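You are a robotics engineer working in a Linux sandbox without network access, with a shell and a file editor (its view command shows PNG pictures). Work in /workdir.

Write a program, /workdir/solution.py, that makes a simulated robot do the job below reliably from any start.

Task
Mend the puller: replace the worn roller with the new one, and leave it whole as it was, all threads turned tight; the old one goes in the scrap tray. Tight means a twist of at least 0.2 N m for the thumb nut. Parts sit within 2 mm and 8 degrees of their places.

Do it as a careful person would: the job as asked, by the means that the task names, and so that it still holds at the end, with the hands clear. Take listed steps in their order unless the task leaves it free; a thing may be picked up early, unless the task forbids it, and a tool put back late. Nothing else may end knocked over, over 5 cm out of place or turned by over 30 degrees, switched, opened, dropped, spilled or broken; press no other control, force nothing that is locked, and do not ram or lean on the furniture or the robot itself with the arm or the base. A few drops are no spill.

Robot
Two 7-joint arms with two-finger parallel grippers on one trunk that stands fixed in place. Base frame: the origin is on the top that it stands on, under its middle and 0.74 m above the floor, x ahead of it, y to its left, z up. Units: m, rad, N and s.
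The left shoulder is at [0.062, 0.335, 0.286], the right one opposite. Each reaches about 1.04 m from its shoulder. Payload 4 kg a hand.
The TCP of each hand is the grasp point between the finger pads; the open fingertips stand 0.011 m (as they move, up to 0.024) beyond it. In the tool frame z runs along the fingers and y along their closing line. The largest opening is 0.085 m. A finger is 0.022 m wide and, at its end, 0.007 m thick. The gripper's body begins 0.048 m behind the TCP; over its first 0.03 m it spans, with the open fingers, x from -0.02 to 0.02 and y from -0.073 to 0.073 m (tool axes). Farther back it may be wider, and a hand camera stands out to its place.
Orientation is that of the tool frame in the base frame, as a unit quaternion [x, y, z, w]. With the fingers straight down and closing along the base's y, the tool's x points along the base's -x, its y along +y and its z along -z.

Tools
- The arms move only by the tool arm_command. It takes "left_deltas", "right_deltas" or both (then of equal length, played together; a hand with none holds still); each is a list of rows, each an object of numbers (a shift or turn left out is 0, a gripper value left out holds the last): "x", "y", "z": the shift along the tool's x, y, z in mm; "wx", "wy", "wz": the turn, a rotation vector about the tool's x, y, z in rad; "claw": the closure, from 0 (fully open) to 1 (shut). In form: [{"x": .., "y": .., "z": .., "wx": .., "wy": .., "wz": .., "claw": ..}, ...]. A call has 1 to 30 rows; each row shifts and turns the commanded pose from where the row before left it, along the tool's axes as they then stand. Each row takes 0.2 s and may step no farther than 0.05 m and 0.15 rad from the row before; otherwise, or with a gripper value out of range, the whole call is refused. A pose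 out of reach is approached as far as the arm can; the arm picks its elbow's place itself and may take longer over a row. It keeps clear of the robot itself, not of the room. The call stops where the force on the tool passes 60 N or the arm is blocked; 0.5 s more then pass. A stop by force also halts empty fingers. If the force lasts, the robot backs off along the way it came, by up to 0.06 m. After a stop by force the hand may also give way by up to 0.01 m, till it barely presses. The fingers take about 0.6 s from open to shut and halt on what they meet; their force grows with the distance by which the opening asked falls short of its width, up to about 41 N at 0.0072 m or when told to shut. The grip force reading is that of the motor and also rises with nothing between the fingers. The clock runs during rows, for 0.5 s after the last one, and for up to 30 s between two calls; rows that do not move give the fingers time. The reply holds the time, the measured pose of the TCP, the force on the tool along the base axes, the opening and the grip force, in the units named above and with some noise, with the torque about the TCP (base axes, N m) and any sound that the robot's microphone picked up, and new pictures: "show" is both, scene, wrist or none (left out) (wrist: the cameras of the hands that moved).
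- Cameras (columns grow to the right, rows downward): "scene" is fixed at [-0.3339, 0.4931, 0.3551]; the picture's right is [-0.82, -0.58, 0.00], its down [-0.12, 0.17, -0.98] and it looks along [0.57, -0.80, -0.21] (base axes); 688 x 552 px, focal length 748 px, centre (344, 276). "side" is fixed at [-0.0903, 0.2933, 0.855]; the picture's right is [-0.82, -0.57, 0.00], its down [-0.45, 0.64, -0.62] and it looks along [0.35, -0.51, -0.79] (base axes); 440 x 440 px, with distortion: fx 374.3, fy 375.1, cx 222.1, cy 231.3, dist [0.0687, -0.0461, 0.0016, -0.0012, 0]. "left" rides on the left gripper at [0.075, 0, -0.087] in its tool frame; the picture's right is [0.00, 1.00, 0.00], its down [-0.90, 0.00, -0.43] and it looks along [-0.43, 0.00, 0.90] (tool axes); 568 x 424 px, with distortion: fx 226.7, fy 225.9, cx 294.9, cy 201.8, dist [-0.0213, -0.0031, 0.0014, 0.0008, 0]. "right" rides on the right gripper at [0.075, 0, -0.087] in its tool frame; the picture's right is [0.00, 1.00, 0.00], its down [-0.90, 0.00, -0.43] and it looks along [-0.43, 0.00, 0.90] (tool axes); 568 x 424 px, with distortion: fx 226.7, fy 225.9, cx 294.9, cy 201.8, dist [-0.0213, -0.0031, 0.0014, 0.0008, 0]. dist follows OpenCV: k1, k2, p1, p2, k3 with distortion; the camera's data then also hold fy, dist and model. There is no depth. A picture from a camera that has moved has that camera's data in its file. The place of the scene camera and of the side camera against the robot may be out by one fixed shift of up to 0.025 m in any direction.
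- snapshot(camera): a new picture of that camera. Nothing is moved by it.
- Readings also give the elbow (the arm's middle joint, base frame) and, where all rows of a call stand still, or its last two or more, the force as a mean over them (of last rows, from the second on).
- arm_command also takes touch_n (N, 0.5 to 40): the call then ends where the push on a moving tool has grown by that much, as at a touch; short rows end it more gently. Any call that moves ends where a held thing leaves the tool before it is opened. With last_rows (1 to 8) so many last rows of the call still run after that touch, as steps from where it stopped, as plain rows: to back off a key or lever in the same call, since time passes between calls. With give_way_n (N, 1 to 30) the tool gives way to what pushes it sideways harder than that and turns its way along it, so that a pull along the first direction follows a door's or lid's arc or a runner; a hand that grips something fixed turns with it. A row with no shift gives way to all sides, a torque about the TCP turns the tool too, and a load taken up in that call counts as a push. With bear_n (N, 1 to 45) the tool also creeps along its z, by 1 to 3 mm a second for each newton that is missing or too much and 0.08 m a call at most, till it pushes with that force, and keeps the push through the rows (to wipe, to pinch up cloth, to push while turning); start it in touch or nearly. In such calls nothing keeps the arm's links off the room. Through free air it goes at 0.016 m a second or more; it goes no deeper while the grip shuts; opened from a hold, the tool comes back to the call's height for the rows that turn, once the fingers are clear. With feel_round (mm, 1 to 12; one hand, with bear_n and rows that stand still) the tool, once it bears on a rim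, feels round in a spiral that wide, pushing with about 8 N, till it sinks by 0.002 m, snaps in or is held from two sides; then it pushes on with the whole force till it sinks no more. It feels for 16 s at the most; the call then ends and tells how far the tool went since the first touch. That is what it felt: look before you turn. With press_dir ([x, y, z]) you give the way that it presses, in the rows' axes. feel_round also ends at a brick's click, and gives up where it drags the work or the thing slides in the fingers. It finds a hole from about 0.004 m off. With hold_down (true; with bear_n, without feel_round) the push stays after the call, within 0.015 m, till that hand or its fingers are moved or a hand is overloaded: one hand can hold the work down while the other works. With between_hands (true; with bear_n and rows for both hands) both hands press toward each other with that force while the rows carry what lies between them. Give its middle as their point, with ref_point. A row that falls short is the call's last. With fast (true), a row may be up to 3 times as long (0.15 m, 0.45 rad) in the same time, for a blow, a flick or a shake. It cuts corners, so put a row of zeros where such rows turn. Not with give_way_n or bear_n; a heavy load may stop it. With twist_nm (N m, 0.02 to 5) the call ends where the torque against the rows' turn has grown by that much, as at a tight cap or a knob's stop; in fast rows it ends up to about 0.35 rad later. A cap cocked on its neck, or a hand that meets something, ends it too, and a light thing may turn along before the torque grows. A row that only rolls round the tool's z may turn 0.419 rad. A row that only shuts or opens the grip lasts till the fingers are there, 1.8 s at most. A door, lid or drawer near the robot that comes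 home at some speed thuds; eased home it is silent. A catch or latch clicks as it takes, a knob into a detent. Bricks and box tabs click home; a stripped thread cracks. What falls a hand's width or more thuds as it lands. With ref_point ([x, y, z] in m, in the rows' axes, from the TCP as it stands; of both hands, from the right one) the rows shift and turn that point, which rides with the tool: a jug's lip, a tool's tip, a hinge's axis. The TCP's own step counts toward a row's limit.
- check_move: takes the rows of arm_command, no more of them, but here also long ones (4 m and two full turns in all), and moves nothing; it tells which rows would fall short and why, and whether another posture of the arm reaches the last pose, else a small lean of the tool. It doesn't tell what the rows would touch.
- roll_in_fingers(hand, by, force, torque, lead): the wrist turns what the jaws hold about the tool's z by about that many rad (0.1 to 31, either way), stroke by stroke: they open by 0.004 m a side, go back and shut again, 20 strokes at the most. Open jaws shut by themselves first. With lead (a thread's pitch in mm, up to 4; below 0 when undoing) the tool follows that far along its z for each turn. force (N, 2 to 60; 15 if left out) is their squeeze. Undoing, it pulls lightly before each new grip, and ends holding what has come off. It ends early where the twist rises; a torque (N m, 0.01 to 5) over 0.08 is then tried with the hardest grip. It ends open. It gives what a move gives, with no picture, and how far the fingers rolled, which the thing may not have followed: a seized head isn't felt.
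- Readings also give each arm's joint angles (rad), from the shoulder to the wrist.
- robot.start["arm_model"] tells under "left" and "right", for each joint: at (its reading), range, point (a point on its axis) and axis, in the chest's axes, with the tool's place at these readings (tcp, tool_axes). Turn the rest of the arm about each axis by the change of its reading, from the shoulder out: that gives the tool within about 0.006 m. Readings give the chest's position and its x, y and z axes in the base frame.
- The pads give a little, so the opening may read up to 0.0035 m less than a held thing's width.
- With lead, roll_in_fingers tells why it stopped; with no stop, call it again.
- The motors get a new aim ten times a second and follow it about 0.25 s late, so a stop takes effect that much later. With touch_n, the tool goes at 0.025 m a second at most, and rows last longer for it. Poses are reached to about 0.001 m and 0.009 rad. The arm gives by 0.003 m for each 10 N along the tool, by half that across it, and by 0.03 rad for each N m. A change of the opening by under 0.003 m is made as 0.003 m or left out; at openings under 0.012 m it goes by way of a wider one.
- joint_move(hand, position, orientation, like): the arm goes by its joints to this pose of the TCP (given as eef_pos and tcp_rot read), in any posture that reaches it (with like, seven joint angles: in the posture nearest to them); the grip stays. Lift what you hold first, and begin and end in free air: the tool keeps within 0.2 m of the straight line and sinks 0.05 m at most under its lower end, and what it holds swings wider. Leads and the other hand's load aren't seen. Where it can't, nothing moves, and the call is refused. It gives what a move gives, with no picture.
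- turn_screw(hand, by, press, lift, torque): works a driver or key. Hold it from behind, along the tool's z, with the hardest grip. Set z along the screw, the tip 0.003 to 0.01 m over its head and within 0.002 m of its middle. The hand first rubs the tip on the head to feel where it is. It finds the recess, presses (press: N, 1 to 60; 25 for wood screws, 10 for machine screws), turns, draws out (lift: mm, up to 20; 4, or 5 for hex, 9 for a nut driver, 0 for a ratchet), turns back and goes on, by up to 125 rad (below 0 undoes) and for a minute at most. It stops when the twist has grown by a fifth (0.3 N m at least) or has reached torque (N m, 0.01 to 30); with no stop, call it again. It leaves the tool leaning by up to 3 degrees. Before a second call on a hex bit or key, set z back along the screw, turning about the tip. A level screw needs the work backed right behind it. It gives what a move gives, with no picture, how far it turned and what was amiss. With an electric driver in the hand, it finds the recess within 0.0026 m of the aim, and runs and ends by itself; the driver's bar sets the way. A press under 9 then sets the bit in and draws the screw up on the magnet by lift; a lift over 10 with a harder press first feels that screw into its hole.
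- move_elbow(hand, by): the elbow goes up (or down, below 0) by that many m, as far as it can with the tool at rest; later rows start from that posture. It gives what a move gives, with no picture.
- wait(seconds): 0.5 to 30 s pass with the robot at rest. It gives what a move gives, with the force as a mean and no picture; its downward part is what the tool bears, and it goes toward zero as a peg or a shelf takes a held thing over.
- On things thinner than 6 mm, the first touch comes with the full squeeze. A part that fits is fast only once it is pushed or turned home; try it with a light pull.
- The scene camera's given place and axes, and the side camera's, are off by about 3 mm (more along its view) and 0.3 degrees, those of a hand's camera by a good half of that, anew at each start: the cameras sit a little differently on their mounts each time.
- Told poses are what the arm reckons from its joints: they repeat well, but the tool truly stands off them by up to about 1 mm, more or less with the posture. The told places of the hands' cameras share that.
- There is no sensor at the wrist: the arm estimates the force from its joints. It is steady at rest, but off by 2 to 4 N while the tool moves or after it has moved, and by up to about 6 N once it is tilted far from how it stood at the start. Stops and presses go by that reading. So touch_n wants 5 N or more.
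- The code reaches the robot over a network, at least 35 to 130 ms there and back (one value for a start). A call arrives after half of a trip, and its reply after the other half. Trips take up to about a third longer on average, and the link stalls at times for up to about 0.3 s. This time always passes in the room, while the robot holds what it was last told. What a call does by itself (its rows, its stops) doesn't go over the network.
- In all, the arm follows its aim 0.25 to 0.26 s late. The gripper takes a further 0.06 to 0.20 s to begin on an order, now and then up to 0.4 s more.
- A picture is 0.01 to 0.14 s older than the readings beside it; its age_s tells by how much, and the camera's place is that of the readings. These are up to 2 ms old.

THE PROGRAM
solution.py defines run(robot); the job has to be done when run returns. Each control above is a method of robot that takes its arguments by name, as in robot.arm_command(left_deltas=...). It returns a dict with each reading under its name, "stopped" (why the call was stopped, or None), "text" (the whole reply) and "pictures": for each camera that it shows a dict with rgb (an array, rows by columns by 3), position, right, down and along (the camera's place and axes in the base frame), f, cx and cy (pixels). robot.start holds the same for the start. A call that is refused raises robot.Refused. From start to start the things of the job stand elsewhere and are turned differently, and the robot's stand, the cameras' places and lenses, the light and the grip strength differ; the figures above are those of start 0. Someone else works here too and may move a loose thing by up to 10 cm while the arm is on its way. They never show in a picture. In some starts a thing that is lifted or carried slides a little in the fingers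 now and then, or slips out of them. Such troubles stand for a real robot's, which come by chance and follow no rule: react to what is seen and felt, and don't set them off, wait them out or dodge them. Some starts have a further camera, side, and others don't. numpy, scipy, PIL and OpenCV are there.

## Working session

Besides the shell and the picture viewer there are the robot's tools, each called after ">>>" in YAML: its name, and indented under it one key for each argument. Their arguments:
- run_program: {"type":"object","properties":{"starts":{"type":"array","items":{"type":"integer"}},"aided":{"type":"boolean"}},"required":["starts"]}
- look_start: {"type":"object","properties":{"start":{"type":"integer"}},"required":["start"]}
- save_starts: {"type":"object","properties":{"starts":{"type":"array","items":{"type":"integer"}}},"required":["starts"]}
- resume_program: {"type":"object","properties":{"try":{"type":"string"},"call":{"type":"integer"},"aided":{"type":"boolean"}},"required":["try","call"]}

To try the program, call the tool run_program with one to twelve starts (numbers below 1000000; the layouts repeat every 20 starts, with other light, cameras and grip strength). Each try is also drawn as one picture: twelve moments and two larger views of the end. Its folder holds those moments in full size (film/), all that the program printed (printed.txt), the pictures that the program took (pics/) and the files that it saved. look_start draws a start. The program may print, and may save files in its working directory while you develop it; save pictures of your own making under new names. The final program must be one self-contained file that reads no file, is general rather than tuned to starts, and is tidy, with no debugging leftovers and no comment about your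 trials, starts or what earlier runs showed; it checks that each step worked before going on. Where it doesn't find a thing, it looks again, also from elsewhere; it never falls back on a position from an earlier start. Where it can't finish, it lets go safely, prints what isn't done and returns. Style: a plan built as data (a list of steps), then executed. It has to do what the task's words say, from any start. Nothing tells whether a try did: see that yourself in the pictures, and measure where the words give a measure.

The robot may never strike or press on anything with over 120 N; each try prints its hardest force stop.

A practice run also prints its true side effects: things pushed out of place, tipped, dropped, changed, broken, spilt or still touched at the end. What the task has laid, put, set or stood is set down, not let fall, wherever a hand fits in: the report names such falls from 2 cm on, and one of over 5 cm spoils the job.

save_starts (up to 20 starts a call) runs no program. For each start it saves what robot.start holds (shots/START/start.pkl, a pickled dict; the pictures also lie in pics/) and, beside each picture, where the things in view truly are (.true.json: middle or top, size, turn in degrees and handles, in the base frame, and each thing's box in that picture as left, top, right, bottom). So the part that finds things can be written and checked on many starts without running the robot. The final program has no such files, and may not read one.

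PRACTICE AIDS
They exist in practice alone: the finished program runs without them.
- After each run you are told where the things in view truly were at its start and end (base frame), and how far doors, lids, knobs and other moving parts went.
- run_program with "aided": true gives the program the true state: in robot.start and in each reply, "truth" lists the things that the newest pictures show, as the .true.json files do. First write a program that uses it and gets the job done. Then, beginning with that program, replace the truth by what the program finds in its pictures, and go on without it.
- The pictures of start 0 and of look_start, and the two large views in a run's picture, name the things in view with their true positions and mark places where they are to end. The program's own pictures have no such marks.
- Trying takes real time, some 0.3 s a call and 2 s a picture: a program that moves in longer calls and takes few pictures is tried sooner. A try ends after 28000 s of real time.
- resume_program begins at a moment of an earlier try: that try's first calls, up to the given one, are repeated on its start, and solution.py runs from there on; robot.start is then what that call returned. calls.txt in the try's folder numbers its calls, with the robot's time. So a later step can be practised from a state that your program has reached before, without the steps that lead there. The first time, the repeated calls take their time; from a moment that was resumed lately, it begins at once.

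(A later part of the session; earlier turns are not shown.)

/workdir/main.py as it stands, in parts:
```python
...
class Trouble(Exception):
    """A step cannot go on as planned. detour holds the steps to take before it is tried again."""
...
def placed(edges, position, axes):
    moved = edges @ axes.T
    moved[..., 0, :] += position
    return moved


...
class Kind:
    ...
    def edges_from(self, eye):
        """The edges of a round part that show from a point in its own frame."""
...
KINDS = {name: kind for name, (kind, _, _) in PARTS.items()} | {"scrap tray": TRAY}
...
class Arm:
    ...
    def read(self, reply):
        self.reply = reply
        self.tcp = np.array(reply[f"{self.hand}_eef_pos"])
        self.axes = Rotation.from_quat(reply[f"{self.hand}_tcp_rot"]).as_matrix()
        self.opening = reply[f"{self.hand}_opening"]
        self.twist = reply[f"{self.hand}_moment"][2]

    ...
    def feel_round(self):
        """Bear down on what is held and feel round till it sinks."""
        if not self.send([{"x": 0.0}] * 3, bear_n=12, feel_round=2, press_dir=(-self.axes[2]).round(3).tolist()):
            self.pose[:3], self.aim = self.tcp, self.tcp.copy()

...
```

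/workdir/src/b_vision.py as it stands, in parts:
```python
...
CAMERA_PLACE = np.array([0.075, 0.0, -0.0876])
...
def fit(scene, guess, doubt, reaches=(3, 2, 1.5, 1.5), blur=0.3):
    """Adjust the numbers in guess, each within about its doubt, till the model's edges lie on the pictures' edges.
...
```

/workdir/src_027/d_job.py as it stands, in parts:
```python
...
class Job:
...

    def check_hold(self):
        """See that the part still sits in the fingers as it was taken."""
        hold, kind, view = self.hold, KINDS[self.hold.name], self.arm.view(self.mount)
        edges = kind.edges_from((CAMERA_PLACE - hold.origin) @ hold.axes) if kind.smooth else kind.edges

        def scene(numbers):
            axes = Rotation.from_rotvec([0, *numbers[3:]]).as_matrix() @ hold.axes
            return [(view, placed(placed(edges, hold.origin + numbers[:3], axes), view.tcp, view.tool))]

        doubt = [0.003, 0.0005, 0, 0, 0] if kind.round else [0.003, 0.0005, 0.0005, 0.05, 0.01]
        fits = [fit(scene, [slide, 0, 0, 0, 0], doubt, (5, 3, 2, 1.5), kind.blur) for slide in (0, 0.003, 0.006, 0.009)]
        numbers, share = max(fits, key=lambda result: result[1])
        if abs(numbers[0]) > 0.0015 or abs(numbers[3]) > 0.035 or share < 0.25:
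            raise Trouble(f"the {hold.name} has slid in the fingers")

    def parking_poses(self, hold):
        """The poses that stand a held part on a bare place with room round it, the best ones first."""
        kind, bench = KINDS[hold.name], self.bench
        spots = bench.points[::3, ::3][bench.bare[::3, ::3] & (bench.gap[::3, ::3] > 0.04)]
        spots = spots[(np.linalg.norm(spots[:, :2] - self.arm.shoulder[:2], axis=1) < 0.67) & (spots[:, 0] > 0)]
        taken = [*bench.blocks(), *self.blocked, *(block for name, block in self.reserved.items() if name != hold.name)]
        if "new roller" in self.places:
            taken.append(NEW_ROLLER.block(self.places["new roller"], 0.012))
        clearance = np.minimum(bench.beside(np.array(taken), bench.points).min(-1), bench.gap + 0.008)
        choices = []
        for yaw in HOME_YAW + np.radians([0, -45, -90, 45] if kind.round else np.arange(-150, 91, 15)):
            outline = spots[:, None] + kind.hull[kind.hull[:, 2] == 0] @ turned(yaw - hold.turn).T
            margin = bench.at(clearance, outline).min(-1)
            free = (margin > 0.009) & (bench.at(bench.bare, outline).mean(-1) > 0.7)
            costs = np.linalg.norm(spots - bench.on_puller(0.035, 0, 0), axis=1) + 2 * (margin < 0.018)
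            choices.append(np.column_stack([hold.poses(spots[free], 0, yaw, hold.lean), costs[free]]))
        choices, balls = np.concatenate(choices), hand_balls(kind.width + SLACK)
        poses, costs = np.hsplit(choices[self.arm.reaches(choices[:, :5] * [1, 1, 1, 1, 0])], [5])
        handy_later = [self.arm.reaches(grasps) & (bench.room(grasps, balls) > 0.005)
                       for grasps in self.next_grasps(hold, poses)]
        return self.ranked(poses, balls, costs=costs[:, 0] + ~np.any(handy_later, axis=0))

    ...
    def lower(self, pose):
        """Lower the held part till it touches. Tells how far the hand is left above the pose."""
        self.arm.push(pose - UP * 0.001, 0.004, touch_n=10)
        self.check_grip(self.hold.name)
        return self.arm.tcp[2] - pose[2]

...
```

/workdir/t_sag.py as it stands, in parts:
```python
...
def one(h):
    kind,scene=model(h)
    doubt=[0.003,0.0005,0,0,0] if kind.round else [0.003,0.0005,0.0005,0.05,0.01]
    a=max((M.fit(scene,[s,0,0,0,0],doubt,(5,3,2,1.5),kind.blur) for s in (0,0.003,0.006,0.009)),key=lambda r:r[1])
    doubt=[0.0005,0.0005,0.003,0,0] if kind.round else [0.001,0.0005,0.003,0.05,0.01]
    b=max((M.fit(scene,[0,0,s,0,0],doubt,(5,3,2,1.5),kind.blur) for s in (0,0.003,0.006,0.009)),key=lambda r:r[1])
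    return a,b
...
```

```bash
cd /workdir && cat src/c_arm.py; cat src/b_vision.py
```

```text
# ---------------------------------------------------------------- moving
# A pose is [x, y, z, yaw, lean]: the fingers point down, turned by yaw and leant about their closing line.

FULL_OPENING, FINGER_WIDTH = 0.0853, 0.022
WRIST_OFFSET, UPPER_ARM, FOREARM = 0.309, 0.4208, 0.3143
UP = np.array([0, 0, 1.0, 0, 0])
MAST = [(0, 0, 0, 0, 0, 0.055, 0.1), (-0.035, 0, 0, 0.09, 0.03, 0, 0.135), (-0.12, 0, 0, 0.1, 0, 0.025, 0.7)]


def tool_axes(poses):
    angles = np.asarray(poses)[..., 3:] + [0, np.pi]
    return Rotation.from_euler("ZY", angles.reshape(-1, 2)).as_matrix().reshape(*angles.shape[:-1], 3, 3)


def fingertip(opening):
    """How far the fingertips stand beyond the TCP; they swing forward as they close."""
    return 0.93 * np.sqrt(0.05714 ** 2 - (opening / 2 - 0.0049) ** 2) - 0.029


def hand_balls(opening):
    """The hand as balls in the tool's frame: x, y, z and radius."""
    half, tip = opening / 2, fingertip(opening)
    balls = [(x, half + 0.0035, tip - back, 0.005) for x in (-0.007, 0, 0.007) for back in (0.005, 0.015, 0.026)]
    balls += [(0, half + 0.008, tip - 0.044, 0.015), (0, half / 2 + 0.030, -0.052, 0.019), (0, 0.05, -0.072, 0.021)]
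    balls += [(x, -y, z, radius) for x, y, z, radius in balls]
    balls += [(0, 0, -0.075, 0.025), (0, 0, -0.11, 0.042)] + [(0, 0, z, 0.048) for z in (-0.16, -0.21, -0.26, -0.31)]
    return np.array(balls + [(0.082, 0, -0.1, 0.028), (0.05, 0, -0.12, 0.02)])


class Arm:
    """One arm. It keeps track of the commanded pose, which rows are relative to and which is not told."""

    def __init__(self, robot, hand):
        self.robot, self.hand = robot, hand
        joints = np.array(robot.start["arm_model"][hand]["point"]) + robot.start["chest position"]
        self.shoulder = np.array([*joints[0, :2], joints[1, 2]])
        self.read(robot.start)
        self.restart()

    def read(self, reply):
        self.reply = reply
        self.tcp = np.array(reply[f"{self.hand}_eef_pos"])
        self.axes = Rotation.from_quat(reply[f"{self.hand}_tcp_rot"]).as_matrix()
        self.opening = reply[f"{self.hand}_opening"]
        self.twist = reply[f"{self.hand}_moment"][2]

    def restart(self):
        """Take the measured pose for the commanded one, as the robot does after a stop."""
        self.aim, self.aim_axes = self.tcp.copy(), self.axes.copy()
        yaw = np.arctan2(-self.axes[0, 1], self.axes[1, 1])
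        self.pose = np.array([*self.tcp, yaw, np.arctan2(self.axes[2, 0], -self.axes[2, 2])])
        _, last_joint = self.wrist(self.pose)
        self.pose[3] += wrapped(last_joint) - last_joint

    def call(self, control, **arguments):
        try:
            return getattr(self.robot, control)(**arguments)
        except self.robot.Refused as refusal:
            raise Trouble(f"{control} was refused: {refusal}") from refusal

    def send(self, rows, **options):
        """Play rows, in as many calls as they need. Tells whether they were stopped."""
        for first in range(0, len(rows), 30):
            self.read(self.call("arm_command", **{f"{self.hand}_deltas": rows[first:first + 30]}, **options))
            if self.reply["stopped"]:
                self.restart()
                return True
        return False

    def rows(self, way, step=0.04, turn=0.14):
        """Rows through the poses of way, and where they leave the commanded pose. Shifts count in 0.1 mm."""
        rows, start, position, axes = [], self.pose, self.aim, self.aim_axes
        for end in way:
            count = int(max(np.linalg.norm((end - start)[:3]) / step, np.linalg.norm((end - start)[3:]) / turn)) + 1
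            for pose in np.linspace(start, end, count + 1)[1:]:
                shift = np.round(1000 * (pose[:3] - position) @ axes, 1)
                rotation = np.round(Rotation.from_matrix(axes.T @ tool_axes(pose)).as_rotvec(), 3)
                rows.append(dict(zip(("x", "y", "z", "wx", "wy", "wz"), map(float, (*shift, *rotation)))))
                position, axes = position + axes @ shift / 1000, axes @ Rotation.from_rotvec(rotation).as_matrix()
            start = end
        return rows, position, axes

    def push(self, pose, step=0.04, **options):
        """Go straight to a pose where something may be in the way. Tells whether the move was stopped."""
        start, (rows, position, axes) = self.pose, self.rows([pose], step)
        stopped = self.send(rows, **options)
        if not stopped:
            self.pose, self.aim, self.aim_axes = pose.copy(), position, axes
        elif "row's line" in self.reply["stopped"]:
            way = (pose - start)[:3]
            left = (position - self.tcp) @ way / (way @ way) * way
            self.pose, self.aim, self.aim_axes = pose - [*left, 0, 0], position - left, axes
        return stopped

    def move(self, pose, step=0.04, **options):
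        """Go straight to a pose through free air, and check that the tool is there."""
        length = np.linalg.norm((pose - self.pose)[:3])
        if self.push(pose, step, **options):
            raise Trouble(self.reply["stopped"])
        miss, turn = np.linalg.norm(self.tcp - self.aim), Rotation.from_matrix(self.axes @ self.aim_axes.T).as_rotvec()
        if miss > 0.004 + 0.015 * length or np.linalg.norm(turn) > 0.04:
            self.restart()
            raise Trouble("the arm fell short")
        self.aim = self.aim + (0.25 if miss < 0.002 else 0.8) * (self.tcp - self.aim)
        self.aim_axes = Rotation.from_rotvec(0.25 * turn).as_matrix() @ self.aim_axes

    def roll(self, angle, opening=None, before=0.0, after=0.0, rate=0.4, **options):
        """Set the fingers, turn about the vertical, and rise before and after that. Tells whether it was stopped."""
        count = int(abs(angle) / rate) + 1
        turn, before, after = round(-angle / count, 3), round(before, 4), round(after, 4)
        rows = [] if opening is None else [{"claw": 1 - opening / FULL_OPENING}]
        rows += [{"z": -1000 * before}] * bool(before) + [{"wz": turn}] * count + [{"z": -1000 * after}] * bool(after)
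        if self.send(rows, **options):
            return True
        self.pose = self.pose + [0, 0, before + after, -turn * count, 0]
        self.aim = self.aim - self.aim_axes[:, 2] * (before + after)
        self.aim_axes = self.aim_axes @ turned(turn * count)
        return False

    def feel_round(self):
        """Bear down on what is held and feel round till it sinks."""
        if not self.send([{"x": 0.0}] * 3, bear_n=12, feel_round=2, press_dir=(-self.axes[2]).round(3).tolist()):
            self.pose[:3], self.aim = self.tcp, self.tcp.copy()

    def rise(self, height):
        """Go up from the work, which may have held the tool off its commanded pose."""
        self.push(self.pose + UP * height, 0.02)
        if np.linalg.norm(self.tcp - self.aim) > 0.0025:
            self.restart()

    def fingers(self, opening):
        self.send([{"claw": float(np.clip(1 - opening / FULL_OPENING, 0, 1))}])

    def view(self, mount):
        self.send([{"x": 0.0}], show="wrist")
        return View(self.reply["pictures"][self.hand], self.tcp, mount)

    def wrist(self, poses):
        """From the shoulder to the wrist, and the last joint's angle with the elbow on top."""
        arm = poses[..., :3] - WRIST_OFFSET * tool_axes(poses)[..., 2] - self.shoulder
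        return arm, poses[..., 3] + np.pi - np.arctan2(arm[..., 1], arm[..., 0])

    def reaches(self, poses):
        arm, last_joint = self.wrist(poses)
        length = np.linalg.norm(arm, axis=-1)
        return (length > 0.255) & (length < 0.715) & (abs(last_joint) < 2.45) & (np.hypot(*arm[..., :2].T).T > 0.15)

    @property
    def twisted(self):
        """Whether the arm has wandered into a posture with its upper arm, forearm or wrist flipped."""
        _, _, upper_arm, _, forearm, wrist, _ = self.reply[f"{self.hand}_joint angles"]
        return abs(upper_arm) > 2.2 or abs(forearm) > 2.0 or wrist < 0

    def can_follow(self, way):
        rows, _, _ = self.rows(way, step=0.12, turn=0.5)
        return "short" not in self.call("check_move", **{f"{self.hand}_deltas": rows[:30]})["text"]

    def unfold(self, pose):
        """Rise well clear, then go to an upright pose by the joints, into the posture with the elbow on top."""
        self.push(self.pose + UP * (0.42 - self.pose[2]))
        (x, y, z), last_joint = self.wrist(pose)
        elbow = np.arccos((x * x + y * y + z * z - UPPER_ARM ** 2 - FOREARM ** 2) / (2 * UPPER_ARM * FOREARM))
        lift = np.arctan2(np.hypot(x, y), z) - np.arctan2(FOREARM * np.sin(elbow), UPPER_ARM + FOREARM * np.cos(elbow))
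        side = -np.sign(self.shoulder[1])
        like = [side * np.arctan2(y, x), lift, 0, elbow, 0, np.pi - lift - elbow, side * wrapped(last_joint)]
        self.read(self.call("joint_move", hand=self.hand, position=pose[:3].tolist(), like=np.array(like).tolist(),
                            orientation=Rotation.from_matrix(tool_axes(pose)).as_quat().tolist()))
        self.restart()
        if np.linalg.norm(self.tcp - pose[:3]) > 0.01:
            raise Trouble(f"the {self.hand} arm did not get to its place")


class Bench:
    """What is known of the table: where it is bare, where the things are, and how much room they leave."""

    CELL, CORNER = 0.003, np.array([-0.1, -0.55])

    def __init__(self, working_shoulder, idle_shoulder):
        ticks = [self.CORNER[axis] + self.CELL * np.arange(count) for axis, count in enumerate((267, 350))]
        self.points = np.stack([*np.meshgrid(*ticks, indexing="ij"), np.zeros((267, 350))], -1)
        self.bare = np.zeros((267, 350), bool)
        self.gap = None     # signed distance to whatever is neither bare table nor a known thing
        self.robot = [(*working_shoulder[:2], 0, 0, 0, 0.052, 0.4), (*idle_shoulder[:2], 0, 0, 0, 0.066, 0.6), *MAST]
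        self.puller = None
        self.places = {}

    def at(self, layer, points):
        cells = np.rint((points[..., :2] - self.CORNER) / self.CELL).astype(int).clip(0, np.array(layer.shape) - 1)
        return layer[cells[..., 0], cells[..., 1]]

    def enclosed(self):
        """The bare table together with whatever stands within it."""
        radius = 0.1 / self.CELL
        return ndimage.distance_transform_edt(ndimage.distance_transform_edt(~self.bare) < radius) > radius - 1

    def on_puller(self, x, y, z):
        return self.puller.top + turned(self.puller.heading) @ [x, y, z]

    def blocks(self, without=()):
        """The robot, the puller and the known things as blocks."""
        blocks = list(self.robot) + pieces_as_blocks(PULLER_BLOCKS, self.puller)
        for name, place in self.places.items():
            if name not in without:
                blocks += [KINDS[name].block(place)] if name in PARTS else pieces_as_blocks(TRAY_BLOCKS, place)
        return np.array(blocks)

    def floor(self, points, without=()):
        """The height of the broad known thing under each point, or of the table."""
        blocks = self.blocks(without)
        blocks = blocks[(blocks[:, 3:5].min(1) > 0.02) & (blocks[:, 6] < STUD_TOP)]
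        return ((self.beside(blocks, points) < 0.002) * blocks[:, 6]).max(-1)

    @staticmethod
    def beside(blocks, points):
        """The level distance from each point to each block."""
        x, y, heading, half_x, half_y, corner, _ = blocks.T
        offset = ((points[..., :1] - x) + 1j * (points[..., 1:2] - y)) * np.exp(-1j * heading)
        out_x, out_y = abs(offset.real) - half_x, abs(offset.imag) - half_y
        return np.hypot(out_x.clip(0), out_y.clip(0)) + np.maximum(out_x, out_y).clip(None, 0) - corner

    def map_strangers(self):
        """Whatever is not bare table, nor a known thing or its shadow, is to be kept clear of.

        So is all behind such a thing beyond the puller, where white paper may pass for bare table.
        """
        strange = ~self.bare & (self.beside(self.blocks(), self.points).min(-1) > 0.03)
        strange = ndimage.binary_opening(strange, iterations=6)
        strange |= np.maximum.accumulate(strange & (self.points[..., 0] > self.puller.top[0] + 0.1))
        self.gap = self.CELL * (ndimage.distance_transform_edt(~strange) - ndimage.distance_transform_edt(strange))

    def from_strangers(self, points):
        """Strange things are taken to be 0.28 m high, and from 0.11 m up to lean away from the robot as leaflets do."""
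        nearer = points - (points[..., 2:] - 0.11).clip(0) * [0.5, 0, 0]
        return np.max([self.at(self.gap, points), self.at(self.gap, nearer), points[..., 2] - 0.28], axis=0)

    def clearance(self, points, without=()):
        """The distance from points in the air to the nearest thing on the table."""
        blocks = self.blocks(without)
        beside, above = self.beside(blocks, points), points[..., 2:] - blocks[:, 6]
        known = np.where((beside > 0) & (above > 0), np.hypot(beside, above), np.maximum(beside, above)).min(-1)
        return np.minimum(known, self.from_strangers(points))

    def room(self, poses, balls, without=()):
        """The least distance between anything on the table and balls that ride on the tool, for each pose."""
        points = poses[:, None, :3] + balls[:, :3] @ tool_axes(poses).swapaxes(1, 2)
        table = np.where(balls[:, 3] > 0.01, points[..., 2], np.inf)
        return (np.minimum(self.clearance(points, without), table) - balls[:, 3]).min(-1)


# ---------------------------------------------------------------- seeing

CAMERA_PLACE = np.array([0.075, 0.0, -0.0876])
CAMERA_AXES = Rotation.from_rotvec([-0.349, -0.349, 1.543]).as_matrix()


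class View:
    """A picture of the hand's camera. mount is how the camera sits off its drawing: a shift and a turn."""

    def __init__(self, picture, tcp, mount):
        self.rgb = np.asarray(picture["rgb"], np.float32)
        self.focal = np.array([picture["f"], picture.get("fy", picture["f"])])
        self.centre = np.array([picture["cx"], picture["cy"]]) - 0.5
        self.dist = picture.get("dist", [0.0] * 5)
        told = Rotation.from_matrix(np.column_stack([picture[key] for key in ("right", "down", "along")]))
        self.tcp, self.tool = tcp, told.as_matrix() @ CAMERA_AXES.T
        self.mounted(mount)

    def mounted(self, mount):
        self.eye = self.tcp + self.tool @ (CAMERA_PLACE + mount[:3])
        self.axes = self.tool @ CAMERA_AXES @ Rotation.from_rotvec(mount[3:]).as_matrix()
        return self

    def project(self, points):
        """Pixels of points in the base frame; those far out of sight go to (-9, -9)."""
        x, y, z = np.moveaxis((points - self.eye) @ self.axes, -1, 0)
        in_front = np.hypot(x, y) < 1.9 * z
        x, y = x / np.where(in_front, z, 1), y / np.where(in_front, z, 1)
        k1, k2, p1, p2, k3 = self.dist
        r = x * x + y * y
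        gain = 1 + r * (k1 + r * (k2 + r * k3))
        bent = np.stack([x * gain + 2 * p1 * x * y + p2 * (r + 2 * x * x),
                         y * gain + 2 * p2 * x * y + p1 * (r + 2 * y * y)], -1)
        return np.where(in_front[..., None], bent * self.focal + self.centre, -9.0)

    def shows(self, pixels):
        return ((pixels > 3) & (pixels < np.array(self.rgb.shape[1::-1]) - 4)).all(-1)

    def sample(self, pixels):
        flat = pixels.reshape(-1, pixels.shape[-2], 2).astype(np.float32)
        colours = cv2.remap(self.rgb, flat, None, cv2.INTER_CUBIC, borderMode=cv2.BORDER_REPLICATE)
        return colours.reshape(*pixels.shape[:-1], 3).clip(0, 255)

    def bare_table(self, points):
        """Which points of the table top show bare: they lie in the largest calm grey area of the picture."""
        tone = np.log(cv2.GaussianBlur(self.rgb, (0, 0), 1.0) + 20)
        slope = np.hypot(cv2.Sobel(tone, -1, 1, 0), cv2.Sobel(tone, -1, 0, 1)).max(-1) / 8
        grey = (np.ptp(tone, axis=-1) < 0.2) & (tone.mean(-1) > np.log(75))
        areas, _ = ndimage.label(ndimage.binary_erosion(grey & (slope < 0.022), iterations=2, border_value=1))
        largest = 1 + np.bincount(areas.ravel(), minlength=2)[1:].argmax()
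        table = ndimage.binary_dilation(areas == largest, iterations=3)
        islands, count = ndimage.label(~table)
        each = np.arange(1, count + 1)
        stain = ((ndimage.maximum(slope, islands, each) < 0.09) & (ndimage.sum(~grey, islands, each) < 3)
                 & (ndimage.sum(~table, islands, each) < 1500))
        table |= np.r_[False, stain][islands]
        pixels = self.project(points)
        shown = self.shows(pixels)
        column, row = np.moveaxis(np.rint(pixels * shown[..., None]).astype(int), -1, 0)
        return shown & table[row, column]


def tinted(colours, tint):
    red, green, blue = np.moveaxis(np.log(colours + 4), -1, 0)
    measures = (red - green, green - blue, colours.mean(-1))
    return np.all([(low <= value) & (value <= high) for value, (low, high) in zip(measures, tint)], axis=0)


def grid(around, count, step, floor):
    """Points on a square round a place, raised by the height of the floor under each."""
    ticks = np.arange(-count, count + 1) * step
    points = np.stack([*np.meshgrid(ticks, ticks, indexing="ij"), np.zeros((len(ticks),) * 2)], -1) + around
    if floor:
        points[..., 2] += floor(points)
    return points


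def patches(view, kind, around, span, allowed, floor, hidden):
    """Places with a patch of a round part's colour and size, however it lies, best first.

    The rows that show the hand are left out, and so are the things whose corners hidden holds.
    """
    step, size = 0.001, np.sqrt(kind.width * (kind.width + kind.height) / 2)
    middle = around * [1, 1, 0] + [0, 0, (kind.width + kind.height) / 4]
    points = grid(middle, int((span + 2 * size) / step), step, floor)
    pixels = view.project(points)
    mask = tinted(cv2.GaussianBlur(view.rgb, (0, 0), 0.7), kind.tint).astype(np.float32)
    for corners in map(view.project, hidden):
        if view.shows(corners).any():
            cv2.fillConvexPoly(mask, cv2.convexHull(corners[(corners != -9).all(1)].astype(np.int32)), 0.0)
    mask[int(view.project(view.tcp + view.tool @ [0.013, 0, 0.025])[1]):] = 0
    tint = cv2.remap(mask, pixels.astype(np.float32), None, cv2.INTER_LINEAR) * view.shows(pixels)
    near, wide = (cv2.GaussianBlur(tint, (0, 0), share * size / step) for share in (0.3, 0.7))
    score = 2.2 * (near - wide)
    peaks = (score == ndimage.maximum_filter(score, int(0.7 * size / step))) & (score > 0.45)
    found = points[peaks][np.argsort(-score[peaks])]
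    return found[allowed(found) & (abs(found - middle)[:, :2].max(-1) < span)]


def match(view, kind, around, span, allowed, headings, step, floor=None):
    """Search for the top of an upright thing, by its edges and its colour. Gives a score and a Place."""
    reach = int(kind.radius / step) + 2
    points = grid(around, int(span / step) + reach, step, floor)
    pixels = view.project(points)
    shown = view.shows(pixels)
    colours = cv2.GaussianBlur(view.sample(pixels), (0, 0), max(0.8, 0.0009 / step))
    tone = np.log(colours + 20)
    slope = (cv2.Sobel(tone, -1, 0, 1) + 1j * cv2.Sobel(tone, -1, 1, 0)) / 8
    energy = (abs(slope) ** 2).mean(-1).astype(np.float32) + 1e-9
    sharp = np.clip(2 * (1 - 0.8 * cv2.GaussianBlur(energy, (0, 0), 3) / energy), 0, 1)
    # Squaring a slope doubles its angle, so that dark-to-light and light-to-dark count alike.
    lines = (slope ** 2).mean(-1) / (energy + 0.015 ** 2) * sharp * shown
    layers = [layer.astype(np.float32) for layer in (lines.real, lines.imag, tinted(colours, kind.tint) & shown)]
    valid = np.zeros(shown.shape, bool)
    valid[reach:-reach, reach:-reach] = allowed(points[reach:-reach, reach:-reach])
    best = (0.0, None)
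    for heading in headings:
        edges = placed(kind.edges, 0, turned(heading)).reshape(-1, 2, 3)
        face = placed(kind.face, 0, turned(heading)).reshape(-1, 2, 3)
        normals = (edges[:, 1, 0] + 1j * edges[:, 1, 1]) ** 2
        responses = []
        for layer, spots, weights in zip(layers, (edges, edges, face), (normals.real, normals.imag, 1.0)):
            kernel = np.zeros((2 * reach + 1,) * 2, np.float32)
            np.add.at(kernel, tuple(np.rint(spots[:, 0, :2] / step).astype(int).T + reach), weights / len(spots))
            responses.append(cv2.filter2D(layer, -1, kernel))
        score = (responses[0] + responses[1]) * np.clip(responses[2] / 0.7, 0, 1) ** 2 * valid
        peak = np.unravel_index(score.argmax(), score.shape)
        if score[peak] > best[0]:
            best = (float(score[peak]), Place(points[peak], heading))
    return best


def nearest_edges(view, edges, reach, blur):
    """For each piece of edge, the colour step nearest to it in the picture: pixels, normals and a weight."""
    pixels = view.project(edges[..., 0, :])
    normals = np.gradient(pixels, axis=1)[..., ::-1] * [1, -1]
    normals /= np.linalg.norm(normals, axis=-1, keepdims=True) + 1e-9
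    shifts = np.arange(-reach - 3, reach + 3.01, 0.25)
    profile = view.sample(pixels[:, :, None] + normals[:, :, None] * shifts[:, None]).mean(1)
    profile = ndimage.gaussian_filter1d(profile, blur / 0.25, axis=1, mode="nearest")[:, 8:-8]
    steps = np.linalg.norm(profile[:, 4:] - profile[:, :-4], axis=-1) / (profile[:, 2:-2].mean(-1) + 30)
    shifts = shifts[11:-11]
    before, here, after = steps[:, :-2], steps[:, 1:-1], steps[:, 2:]
    peaks = (here >= before) & (here > after)
    best = np.arange(len(edges)), np.argmax(peaks * np.sqrt(here) * np.exp(-0.5 * (shifts / reach) ** 2), 1)
    fine = (before - after)[best] / (2 * (before - 2 * here + after)[best] - 1e-9)
    shift = shifts[best[1]] + 0.25 * np.clip(fine, -1, 1)
    weights = peaks[best] * view.shows(pixels).all(1) * np.minimum(1, here[best] / 0.15)
    return pixels + normals * shift[:, None, None], normals, weights


def fit(scene, guess, doubt, reaches=(3, 2, 1.5, 1.5), blur=0.3):
    """Adjust the numbers in guess, each within about its doubt, till the model's edges lie on the pictures' edges.

    scene(numbers) gives pairs of a view and the edges in it. Gives the numbers and the share of edges met.
    """
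    guess, doubt, change = np.array(guess, float), np.array(doubt), np.zeros(len(guess))
    for reach in reaches:
        found = [nearest_edges(view, edges, reach, blur) for view, edges in scene(guess + change * doubt)]
        strength = np.concatenate([weights for _, _, weights in found])

        def misses(changed):
            pairs = zip(scene(guess + changed * doubt), found)
            return np.concatenate([((view.project(edges[..., 0, :]) - aims) * normals).sum(-1).mean(1)
                                   for (view, edges), (aims, normals, _) in pairs])

        for _ in range(4):
            miss = misses(change)
            slopes = np.column_stack([misses(change + 1e-3 * unit) - miss for unit in np.eye(len(guess))]) / 1e-3
            weighted = slopes.T * (4 * strength / (1 + (miss / (0.3 * reach)) ** 2))
            change -= np.linalg.solve(weighted @ slopes + np.eye(len(guess)), weighted @ miss + change)
    return guess + change * doubt, float(np.mean(strength * (abs(misses(change)) < 0.8)))


def posture(views, kind, spot, floor):
    """How a round part stands, lies or leans near a spot, by its edges in some views. Gives a Place, or None."""
    def fitted(place):
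        doubt = [0.003, 0.003, 0.003 * place.askew, 0.3 * (place.tilt % np.pi > 0), 0.2 * place.askew]
        for reaches in ((7, 5, 3), (2, 1.5)):
            shapes = [kind.edges_from((view.eye - kind.origin(place)) @ place.axes) for view in views]

            def scene(numbers):
                there = Place(numbers[:3], *numbers[3:])
                return [(view, placed(edges, kind.origin(there), there.axes)) for view, edges in zip(views, shapes)]

            numbers, share = fit(scene, [*place.top, place.heading, place.tilt], doubt, reaches, kind.blur)
            place = Place(numbers[:3], *numbers[3:])
        return (share - 0.35) * sum(map(len, shapes)), share, place

    def best(spots, ways, rise=0.0):
        return max((fitted(Place(np.array([*spot[:2], floor(spot) + rise + kind.tall(tilt)]), heading, tilt))
                    for spot, (heading, tilt) in product(spots, ways)), key=lambda result: result[0])

    spots = [spot] + [spot + 0.007 * turned(angle)[:, 0] for angle in np.arange(6) * np.pi / 3]
    headings, ends = np.arange(12) * np.pi / 6, 2 if kind.hub else 1
    resting = [(0.0, tilt) for tilt in (0.0, UPSIDE_DOWN)[:ends]] + list(product(headings[:6 * ends], [LYING]))
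    leaning = list(product(headings[::2], np.radians([20, 55, 125, 160])[:2 * ends]))
    settled = best(spots, resting)
    if settled[1] < 0.78:
        _, share, askew = best(spots, leaning, 0.003)
        settled = max(settled, best([askew.top], resting), key=lambda result: result[0])
        if share > max(0.6, settled[1] + 0.14):
            return askew
    return settled[2] if settled[1] > 0.48 else None
```

```bash
cd /workdir && cat ed.py && cat > /tmp/e1.py <<'EOF'
import sys; sys.path.insert(0,'/workdir')
s=open('/workdir/src/d_job.py').read()
old=s[s.index('    def check_hold(self):'):s.index('    def parking_poses(self, hold):')]
new='''    def slip(self, axis):
        """See how far the held part has slid along an axis of the tool, how far it has tipped, and how surely."""
        hold, kind, view = self.hold, KINDS[self.hold.name], self.arm.view(self.mount)
        edges = kind.edges_from((CAMERA_PLACE - hold.origin) @ hold.axes) if kind.smooth else kind.edges

        def scene(numbers):
            axes = Rotation.from_rotvec([0, *numbers[3:]]).as_matrix() @ hold.axes
            return [(view, placed(placed(edges, hold.origin + numbers[:3], axes), view.tcp, view.tool))]

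        step = 0.003 * np.eye(5)[axis]
        doubt = np.maximum(step, [0.0005, 0.0005, 0, 0, 0] if kind.round else [0.0005, 0.0005, 0.0005, 0.05, 0.01])
        fits = [fit(scene, count * step, doubt, (5, 3, 2, 1.5), kind.blur) for count in range(4)]
        numbers, share = max(fits, key=lambda result: result[1])
        return numbers[axis], numbers[3], share

    def check_hold(self):
        """See that the part still sits in the fingers as it was taken."""
        slide, tip, share = self.slip(axis=0)
        if abs(slide) > 0.0015 or abs(tip) > 0.035 or share < 0.25:
            raise Trouble(f"the {self.hold.name} has slid in the fingers")

'''
s=s.replace(old,new)
old='''        for _ in range(4):
            if self.lower(pose) < 0.0025:
                break
            arm.feel_round()
'''
new='''        for _ in range(4):
            early = self.lower(pose)
            if early < 0.0025 or (early < 0.007 and early - self.slip(axis=2)[0] < 0.0025):
                break
            arm.feel_round()
'''
assert old in s
s=s.replace(old,new)
open('/workdir/src/d_job.py','w').write(s)
EOF
python3 /tmp/e1.py && diff src_027/d_job.py src/d_job.py; cat build.py; ls runs | tail -30
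```

```text
def sub(f,a,b):
    f='/workdir/src/'+f; s=open(f).read(); assert s.count(a)==1,(f,a,s.count(a)); open(f,'w').write(s.replace(a,b))
def between(f,a,b,new):
    f='/workdir/src/'+f; s=open(f).read(); assert s.count(a)==1,(f,a,s.count(a)); i=s.index(a); j=s.index(b,i+1); open(f,'w').write(s[:i]+new+s[j:])
A,B,C,D,Z='a_shapes.py','b_vision.py','c_arm.py','d_job.py','z_dev.py'
200c200,201
<             if self.lower(pose) < 0.0025:
---
>             early = self.lower(pose)
>             if early < 0.0025 or (early < 0.007 and early - self.slip(axis=2)[0] < 0.0025):
723,724c724,725
<     def check_hold(self):
<         """See that the part still sits in the fingers as it was taken."""
---
>     def slip(self, axis):
>         """See how far the held part has slid along an axis of the tool, how far it has tipped, and how surely."""
732,733c733,735
<         doubt = [0.003, 0.0005, 0, 0, 0] if kind.round else [0.003, 0.0005, 0.0005, 0.05, 0.01]
<         fits = [fit(scene, [slide, 0, 0, 0, 0], doubt, (5, 3, 2, 1.5), kind.blur) for slide in (0, 0.003, 0.006, 0.009)]
---
>         step = 0.003 * np.eye(5)[axis]
>         doubt = np.maximum(step, [0.0005, 0.0005, 0, 0, 0] if kind.round else [0.0005, 0.0005, 0.0005, 0.05, 0.01])
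>         fits = [fit(scene, count * step, doubt, (5, 3, 2, 1.5), kind.blur) for count in range(4)]
735,736c737,743
<         if abs(numbers[0]) > 0.0015 or abs(numbers[3]) > 0.035 or share < 0.25:
<             raise Trouble(f"the {hold.name} has slid in the fingers")
---
>         return numbers[axis], numbers[3], share
> 
>     def check_hold(self):
>         """See that the part still sits in the fingers as it was taken."""
>         slide, tip, share = self.slip(axis=0)
>         if abs(slide) > 0.0015 or abs(tip) > 0.035 or share < 0.25:
>             raise Trouble(f"the {self.hold.name} has slid in the fingers")
import sys,glob
main=''.join(open(f).read() for f in sorted(glob.glob('/workdir/src/[a-y]_*.py')))
open('/workdir/main.py','w').write(main)
args=[a for a in sys.argv[1:] if not a.endswith('.py')]; extra=''.join(open(a).read() for a in sys.argv[1:] if a.endswith('.py'))
if args[0]=='final': open('/workdir/solution.py','w').write(main)
else:
    rep=None if len(args)<2 else (f'/workdir/runs/{args[1]}/log.pkl',int(args[2]))
    open('/workdir/solution.py','w').write(main+f'\nREPLAY={rep!r}\n'+open('/workdir/src/z_dev.py').read()+'\n'+extra)
025_start274
025_start276
025_start279
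026_start280
026_start281
026_start283
026_start284
026_start286
026_start288
026_start290
026_start291
026_start292
026_start295
026_start297
026_start298
027_start300
027_start301
027_start302
027_start303
027_start304
027_start305
027_start306
027_start307
027_start308
027_start309
027_start310
027_start311
028_start304
029_start304
030_start309
```

```bash
cd /workdir && sed -i 's/\[0.001,0.0005,0.003,0.05,0.01\]/[0.0005,0.0005,0.003,0.05,0.01]/' t_sag.py && timeout 550 python3 t_sag.py | tail -60
```

```text
022_start202 227 new roller true [ 0.3 -0.1  0.2] 0 old [-0.2  0.3  0.   0.   0. ] 0.54 new [-0.8  0.2  1.7  0.   0. ] 0.63
022_start202 236 new roller true [ 0.4  0.1 -0.2] 0 old [0.  0.1 0.  0.  0. ] 0.57 new [-0.8  0.2  1.7  0.   0. ] 0.6
022_start212 344 right spacer true [0.2 0.5 0.3] 0 old [0.3 0.3 0.  0.  0. ] 0.73 new [-0.7  0.2  1.5  0.   0. ] 0.85
023_start222 297 small gear true [0.6 0.4 0.5] 0 old [9.  0.2 0.  0.  0. ] 0.33 new [-0.4 -0.3  1.7  0.   0. ] 0.5
024_start240 356 small gear true [-0.6  0.6  3.5] 0 old [ 2.3 -0.4  0.   0.   0. ] 0.54 new [ 0.1 -0.4  2.8  0.   0. ] 0.56
024_start243 755 bearing plate true [0.9 1.2 2.7] 1 old [ 0.2  0.1  1.5 17.5 -0.7] 0.9 new [ 0.2  0.1  1.9 12.8  0.7] 0.91
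024_start246 377 right thumb nut true [0.  0.  0.4] 0 old [0.8 0.1 0.  0.  0. ] 0.68 new [-0.4  0.1  1.6  0.   0. ] 0.8
024_start248 540 new roller true [0.3 0.  0.1] 0 old [0.7 0.  0.  0.  0. ] 0.57 new [-0.1 -0.   1.6  0.   0. ] 0.65
024_start248 544 new roller true [ 1.1  0.6 -0.5] 0 old [0.6 0.  0.  0.  0. ] 0.58 new [-0.2  0.   1.6  0.   0. ] 0.66
024_start248 549 new roller true [0.8 0.4 0.3] 0 old [ 0.6 -0.   0.   0.   0. ] 0.56 new [-0.2 -0.   1.5  0.   0. ] 0.63
024_start248 554 new roller true [ 0.6 -0.2  0.1] 0 old [ 0.7 -0.   0.   0.   0. ] 0.56 new [-0.3 -0.   1.6  0.   0. ] 0.65
024_start252 331 large gear true [-0.4 -0.4 -1.5] 0 old [-2.4  0.2  0.   0.   0. ] 0.45 new [-0.3  0.3 -2.6  0.   0. ] 0.35
024_start254 534 bearing plate true None None old [ 0.7  0.2 -1.6 -6.9  2.7] 0.91 new [ 0.7  0.2 -1.8 -4.9  2.5] 0.91
024_start255 565 right thumb nut true [ 0.5 -0.1  0.6] 0 old [ 0.7 -0.1  0.   0.   0. ] 0.79 new [-0.4 -0.1  1.5  0.   0. ] 0.89
024_start258 328 new roller true [-0.1 -0.1  0.1] 0 old [-0.   0.3  0.   0.   0. ] 0.63 new [-0.5  0.3  1.5  0.   0. ] 0.66
025_start270 344 bearing plate true [0.2 0.3 4. ] 2 old [ 0.2  0.2  2.  35.9  1.1] 0.81 new [-0.   0.3  2.8 26.2  3.2] 0.84
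025_start276 412 left spacer true [-0.4 -0.2 -1.7] 1 old [-2.  -0.1  0.   0.   0. ] 0.76 new [-0.4  0.1 -2.2  0.   0. ] 0.72
025_start276 514 right thumb nut true [-0.1 -0.   2.5] 0 old [1.8 0.1 0.  0.  0. ] 0.59 new [-0.1 -0.1  2.8  0.   0. ] 0.9
026_start281 314 right spacer true [-0.3 -0.  -0.1] 0 old [0.4 0.  0.  0.  0. ] 0.54 new [-0.9 -0.1  1.6  0.   0. ] 0.67
026_start283 263 bearing plate true [ 0.3  0.4 -0. ] 0 old [ 0.2  0.3 -1.3  2.5  4.5] 0.75 new [ 0.3  0.3 -1.6  4.1  3.7] 0.75
026_start286 299 left spacer true [ 0.8  0.3 -0.3] 0 old [0.2 0.2 0.  0.  0. ] 0.65 new [-0.7  0.1  1.5  0.   0. ] 0.77
026_start291 274 bearing plate true [-0.  -0.1  2.5] 1 old [-0.   0.2  1.7 19.   3.8] 0.95 new [-0.1  0.1  2.  16.1  4.5] 0.95
new roller 54 old z 0.0 0.0 new z 0.3 1.5 0.34
bearing plate 44 old z -1.1 0.9 new z -1.3 1.1 0.39
large gear 53 old z 0.0 0.0 new z -1.3 1.3 0.53
small gear 58 old z 0.0 0.0 new z -1.2 1.4 0.7
spacer 91 old z 0.0 0.0 new z -0.4 1.4 0.36
gear cover 44 old z -0.9 0.1 new z -1.1 0.2 0.25
thumb nut 84 old z 0.0 0.0 new z -0.5 1.4 0.39
```

```bash
cd /workdir; ls runs/027_start304 runs/028_start304 runs/029_start304 runs/030_start309; cat runs/027_start304/printed.txt; cat runs/027_start309/printed.txt; grep -n "feel_round" runs/027_start304/calls.txt | head; grep -n "feel_round" runs/027_start309/calls.txt | head; ls exp
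```

```text
runs/027_start304:
calls.txt
film
film.png
pics
printed.txt
solution.py

runs/028_start304:
calls.txt
film
film.png
pics
printed.txt
solution.py

runs/029_start304:
calls.txt
film
film.png
pics
printed.txt
solution.py

runs/030_start309:
calls.txt
film
film.png
pics
printed.txt
solution.py
take_off: stopped in row 4 (right hand): the held thing left the tool; the commanded pose is now the measured one
put_on: the gear cover does not go down to its seat
The puller is mended and the worn roller is in the scrap tray.
take_off: stopped in row 5 (right hand): the held thing left the tool; the commanded pose is now the measured one
put_on: the gear cover does not go down to its seat
put_on: the arm fell short
put_on: stopped in row 3 (right hand): the held thing left the tool; the commanded pose is now the measured one
put_on: there is no room for the hand
put_on: stopped in row 2 (right hand): the force on the tool changed by as much as was asked; the commanded pose now lies on the row's line, as far along as the tool got
put_on: the gear cover is not between the fingers
put_on: there is no room for the hand
The puller is mended and the worn roller is in the scrap tray.
drops.py
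lean.py
plate.py
slips.py
```

```bash
cd /workdir && cat runs/029_start304/solution.py | head -40; cat runs/029_start304/printed.txt; head -c 1500 runs/029_start304/calls.txt; echo; wc -l runs/027_start304/calls.txt runs/029_start304/calls.txt runs/030_start309/calls.txt; cat src/z_dev.py
```

```text
import numpy as np
def run(robot):
    s=robot.start
    print({k:s[k] for k in ('right_eef_pos','right_tcp_rot','right_force','right_moment','right_opening','stopped')})
    r=robot.arm_command(right_deltas=[{'x':0.0}]*3,show='both')
    print(r['right_eef_pos'],r['right_force'],r['right_moment'])
    for t in r['truth']: print(t['name'],t.get('centre'),t.get('yaw'),t.get('tilt'))
{'right_eef_pos': [0.2396, 0.0736, 0.0932], 'right_tcp_rot': [0.71, 0.704, 0.0, 0.005], 'right_force': [0.2, -1.6, 1.3], 'right_moment': [0.17, 0.04, 0.05], 'right_opening': 0.044, 'stopped': "stopped in row 2 (right hand): the force on the tool changed by as much as was asked; the commanded pose now lies on the row's line, as far along as the tool got"}
[0.2396, 0.0736, 0.0932] [0.0, -1.2, 1.1] [0.16, 0.04, 0.03]
roller [0.24, 0.09, 0.029] 161.0 0
knurled wheel [0.24, 0.058, 0.029] -90.0 0
bearing plate [0.24, 0.075, 0.049] -90.0 0
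large gear [0.24, 0.09, 0.058] -90.0 0
small gear [0.24, 0.058, 0.058] -79.0 0
gear cover [0.24, 0.074, 0.071] -91.0 0
spacer [0.24, 0.015, 0.06] -90.0 0
thumb nut [0.315, -0.055, 0.008] 54.0 0
thumb nut [0.188, 0.178, 0.008] 54.0 0
worn roller [0.335, -0.182, 0.019] -30.0 0
scrap None -87.0 None
scrap tray [0.337, -0.182, 0.014] -87.0 0
elastic puller leaflet [0.518, -0.076, 0.133] -86.0 0
tension unit leaflet [0.529, 0.535, 0.133] -90.0 0
1 1.0 s arm_command
2 3.3 s joint_move
3 4.2 s arm_command
4 9.0 s joint_move
5 10.0 s arm_command
6 10.8 s arm_command
7 13.2 s arm_command
8 14.7 s arm_command
9 16.5 s arm_command
10 17.3 s arm_command
11 34.9 s arm_command
12 36.2 s arm_command
13 37.0 s arm_command
14 38.1 s arm_command
15 38.8 s arm_command
16 41.9 s arm_command
17 42.7 s arm_command
18 45.8 s arm_command
19 46.6 s arm_command
20 51.9 s arm_command
21 52.7 s arm_command
22 55.3 s check_move
23 56.5 s check_move
24 57.7 s arm_command
25 58.5 s arm_command
26 62.5 s arm_command
27 64.1 s arm_command
28 67.9 s arm_command
29 71.2 s arm_command
30 74.6 s arm_command
31 78.1 s arm_command
32 81.5 s arm_command
33 84.6 s arm_command
34 87.9 s arm_command
35 90.9 s arm_command
36 94.4 s arm_command
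37 97.6 s arm_command
38 101.0 s arm_command
39 104.9 s arm_command
40 108.3 s arm_command
41 111.5 s arm_command
42 114.9 s arm_command
43 118.0 s arm_command
44 121.5 s arm_command
45 124.6 s arm_command
46 127.9 s arm_command
47 131.2 s arm_command
48 134.5 s arm_command
49 137.7 s arm_command
50 140.9 s arm_command
51 144.1 s arm_command
52 147.4 s arm_command
53 149.1 s arm_command
54 150.1 s arm_command
55 151.0 s arm_command
56 151.6 s check_move
57 153.4 s arm_command
58 154.4 s arm_command
59 156.9 s arm_command
60 157.9 s arm_command
61 159.1 s arm_command
62 160.0 s arm_command
63 160.8 s arm_command
64 161.7 s arm_command
65 165.8 s arm_command
66 167.4 s arm_command
67 171.2 s arm_command
68 174.6 s arm
  562 runs/027_start304/calls.txt
  365 runs/029_start304/calls.txt
  374 runs/030_start309/calls.txt
 1301 total


# ================= development hook (not part of the final program)
import pickle as _pk, time as _tm, traceback as _tb, os as _os
np.set_printoptions(suppress=True, linewidth=220, precision=1)
_LOG = []; _NOTES = open('notes.txt', 'w'); _T = [0.0]
_JOB = []
class _Hand(BaseException): pass
def _note(*a):
    print(f'[{len(_LOG)} t{_T[0]:.0f}]', *a, file=_NOTES, flush=True)
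class _Rec:
    def __init__(s, robot, old=None, upto=0):
        s.r = robot; s.Refused = robot.Refused; s.old = old; s.upto = upto; s.truth = {}
        s.start = old['start'] if old else robot.start
    def __getattr__(s, name):
        def f(**kw):
            i = len(_LOG)
            if i == s.upto and s.old and 'experiment' in globals() and not _JOB[1:]: _JOB.append(1); raise _Hand()
            if i < s.upto:
                n, k, rep = s.old['log'][i]
                if n != name: _note('REPLAY MISMATCH', i, n, name)
                _LOG.append((n, k, rep)); rep = _unpack(rep)
            else:
                try: rep = getattr(s.r, name)(**kw)
                except s.Refused as e:
                    _note('REFUSED', name, e); _LOG.append((name, kw, {'refused': str(e)})); raise
                _LOG.append((name, kw, _pack(rep)))
            if 'refused' in rep: raise s.Refused(rep['refused'])
            _T[0] = rep.get('t', _T[0])
            if rep.get('stopped'): _note('   STOP', rep['stopped'][:150], np.array(rep.get('right_eef_pos', 0)) * 1000)
            odd = [l for l in rep['text'].split('\n') if not l.startswith(('left_', 'right_', 'chest', 't:', 'right joints', 'left joints', 'every row', 'stopped', 'head pan', 'stops so far'))]
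            if odd: _note('   TEXT', ' | '.join(odd)[:250])
            return rep
        return f
def _pack(rep):
    rep = dict(rep); rep['pictures'] = {c: dict(p, rgb=cv2.imencode('.png', p['rgb'])[1]) for c, p in rep.get('pictures', {}).items()}; return rep
def _unpack(rep):
    rep = dict(rep); rep['pictures'] = {c: dict(p, rgb=cv2.imdecode(p['rgb'], 1)) for c, p in rep.get('pictures', {}).items()}; return rep
def _wrap(owner, name, say):
    g = globals() if owner is None else None
    f = g[name] if g else getattr(owner, name)
    def w(*a, **k):
        r = f(*a, **k)
        try: say(r, *a, **k)
        except Exception as e: _note('note failed', name, repr(e))
        return r
    if g: g[name] = w
    else: setattr(owner, name, w)
def _truth(job, name):
    key = {'new roller': 'roller'}.get(name, name.replace('left ', '').replace('right ', ''))
    ts = [t for t in job.arm.reply.get('truth') or [] if t['name'] == key]
    if not ts: return ''
    p = job.places[name].top if name in job.places else job.arm.tcp
    t = min(ts, key=lambda t: np.linalg.norm(np.array(t['centre'][:2]) - p[:2]))
    return f"truth {np.array(t['centre']) * 1000} yaw {t['yaw']} tilt {t['tilt']}"
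_wrap(None, 'match', lambda r, v, kind, *a: _note('   match %.2f' % r[0], r[1] and (r[1].top * 1000, round(float(np.degrees(r[1].heading)), 1))))
_wrap(None, 'fit', lambda r, scene, *a, **k: 'posture' not in scene.__qualname__ and _note('   fit %.2f' % r[1], r[0] * 1000))
_wrap(Job, 'locate', lambda r, job, v, name, *a, **k: _note('  locate', name, r, job.places[name].top * 1000, _truth(job, name)))
_wrap(Job, 'first_open', lambda r, job, poses, **k: _note('  best', r[:3] * 1000, np.degrees(r[3:]), 'of', len(poses)))
_wrap(Job, 'take_hold', lambda r, job, name: _note('  hold', name, job.hold.origin * 1000, 'lean %.0f' % np.degrees(job.hold.lean), 'op', job.arm.opening, 'grip', job.arm.reply['right_grasp_force']))
_wrap(Job, 'nut_is_free', lambda r, job: _note('  free', r, (np.diff([_LOG[i][2]['right_eef_pos'][2] for i in (-3, -2, -1)]) * 1000), [_LOG[i][2]['right_force'][2] for i in (-3, -2, -1)]))
_wrap(Arm, 'roll', lambda r, arm, angle, **k: arm.opening < 0.03 and abs(angle) > 1 and _note('  roll %.2f' % angle, (arm.tcp - arm.aim) * 1000, 'F', arm.reply['right_force'], 'Mz', arm.twist, [(t['centre'][2], t['yaw']) for t in arm.reply.get('truth') or [] if t['name'] == 'thumb nut' and np.linalg.norm(t['centre'][:2] - arm.tcp[:2]) < 0.01]))
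_wrap(Arm, 'push', lambda r, arm, pose, step=0.04, **k: step < 0.005 and 'touch_n' in k and _note('  push', pose[:3] * 1000, 'off', (arm.tcp - pose[:3]) * 1000, 'F', arm.reply['right_force']))
_wrap(Job, 'tighten', lambda r, job, start: _note('  tighten', r, [l[2]['right_moment'][2] for l in _LOG[-13:]]))
_wrap(Job, '__init__', lambda r, job, robot: _JOB.append(job))
_wrap(None, 'posture', lambda r, views, kind, foot, floor: _note('   posture', r and (r.top * 1000, np.degrees([r.heading, r.tilt])), [(t['name'], t['centre'], t['yaw'], t['tilt']) for t in _JOB[0].arm.reply.get('truth') or [] if 'centre' in t and np.linalg.norm(t['centre'][:2] - foot[:2]) < 0.02]))
_wrap(Job, 'sightings', lambda r, job, view, name, around, span: _note('  sightings', name, [p.top * 1000 for p in r[:4]]))
_wrap(Job, 'middle_of_play', lambda r, job: _note('  play', [np.array(l[2]['right_eef_pos'][:2]) * 1000 for l in _LOG[-6:]], r * 1000))
_wrap(Arm, 'feel_round', lambda r, arm: _note('  feel', arm.tcp * 1000))
def _steps():
    for name in {s[0] for s in PLAN}:
        def mk(name, f):
            def w(job, *a):
                _note('STEP', name, *a)
                try: return f(job, *a)
                except Trouble as e: _note('TROUBLE', e); raise
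            return w
        setattr(Job, name, mk(name, getattr(Job, name)))
_steps()
_run = run
def run(robot):
    old = _pk.load(open(REPLAY[0], 'rb')) if REPLAY else None
    rec = _Rec(robot, old, REPLAY[1] if REPLAY else 0)
    try:
        try: _run(rec)
        except _Hand: experiment(_JOB[0])
    except Exception: _note(_tb.format_exc()); print('CRASH', _tb.format_exc()[-300:])
    finally: _pk.dump({'start': rec.start, 'log': _LOG}, open('log.pkl', 'wb'))
import builtins as _bi
def print(*a, **k):
    text = ' '.join(map(str, a))
    if 'file' in k: _bi.print(*a, **k)
    elif text.startswith(('The puller', 'Not done', 'CRASH')): _bi.print(text[:60] if text[0] != 'C' else text)
```

```bash
cd /workdir && python3 build.py final && awk 'length>120{print FILENAME": "FNR}' solution.py; timeout 500 python3 mock.py 11 | tail -5; python3 build.py dev
```

```text
11 ok 7s choices [3726, 1764, 975, 888, 2767, 933, 869, 660, 506, 1221] roller [[-90.0, 0.0], [-30.0, 10.0], [-90.0, -20.0], [-90.0, -20.0], [-90.0, 0.0]] zmax 0.16
```

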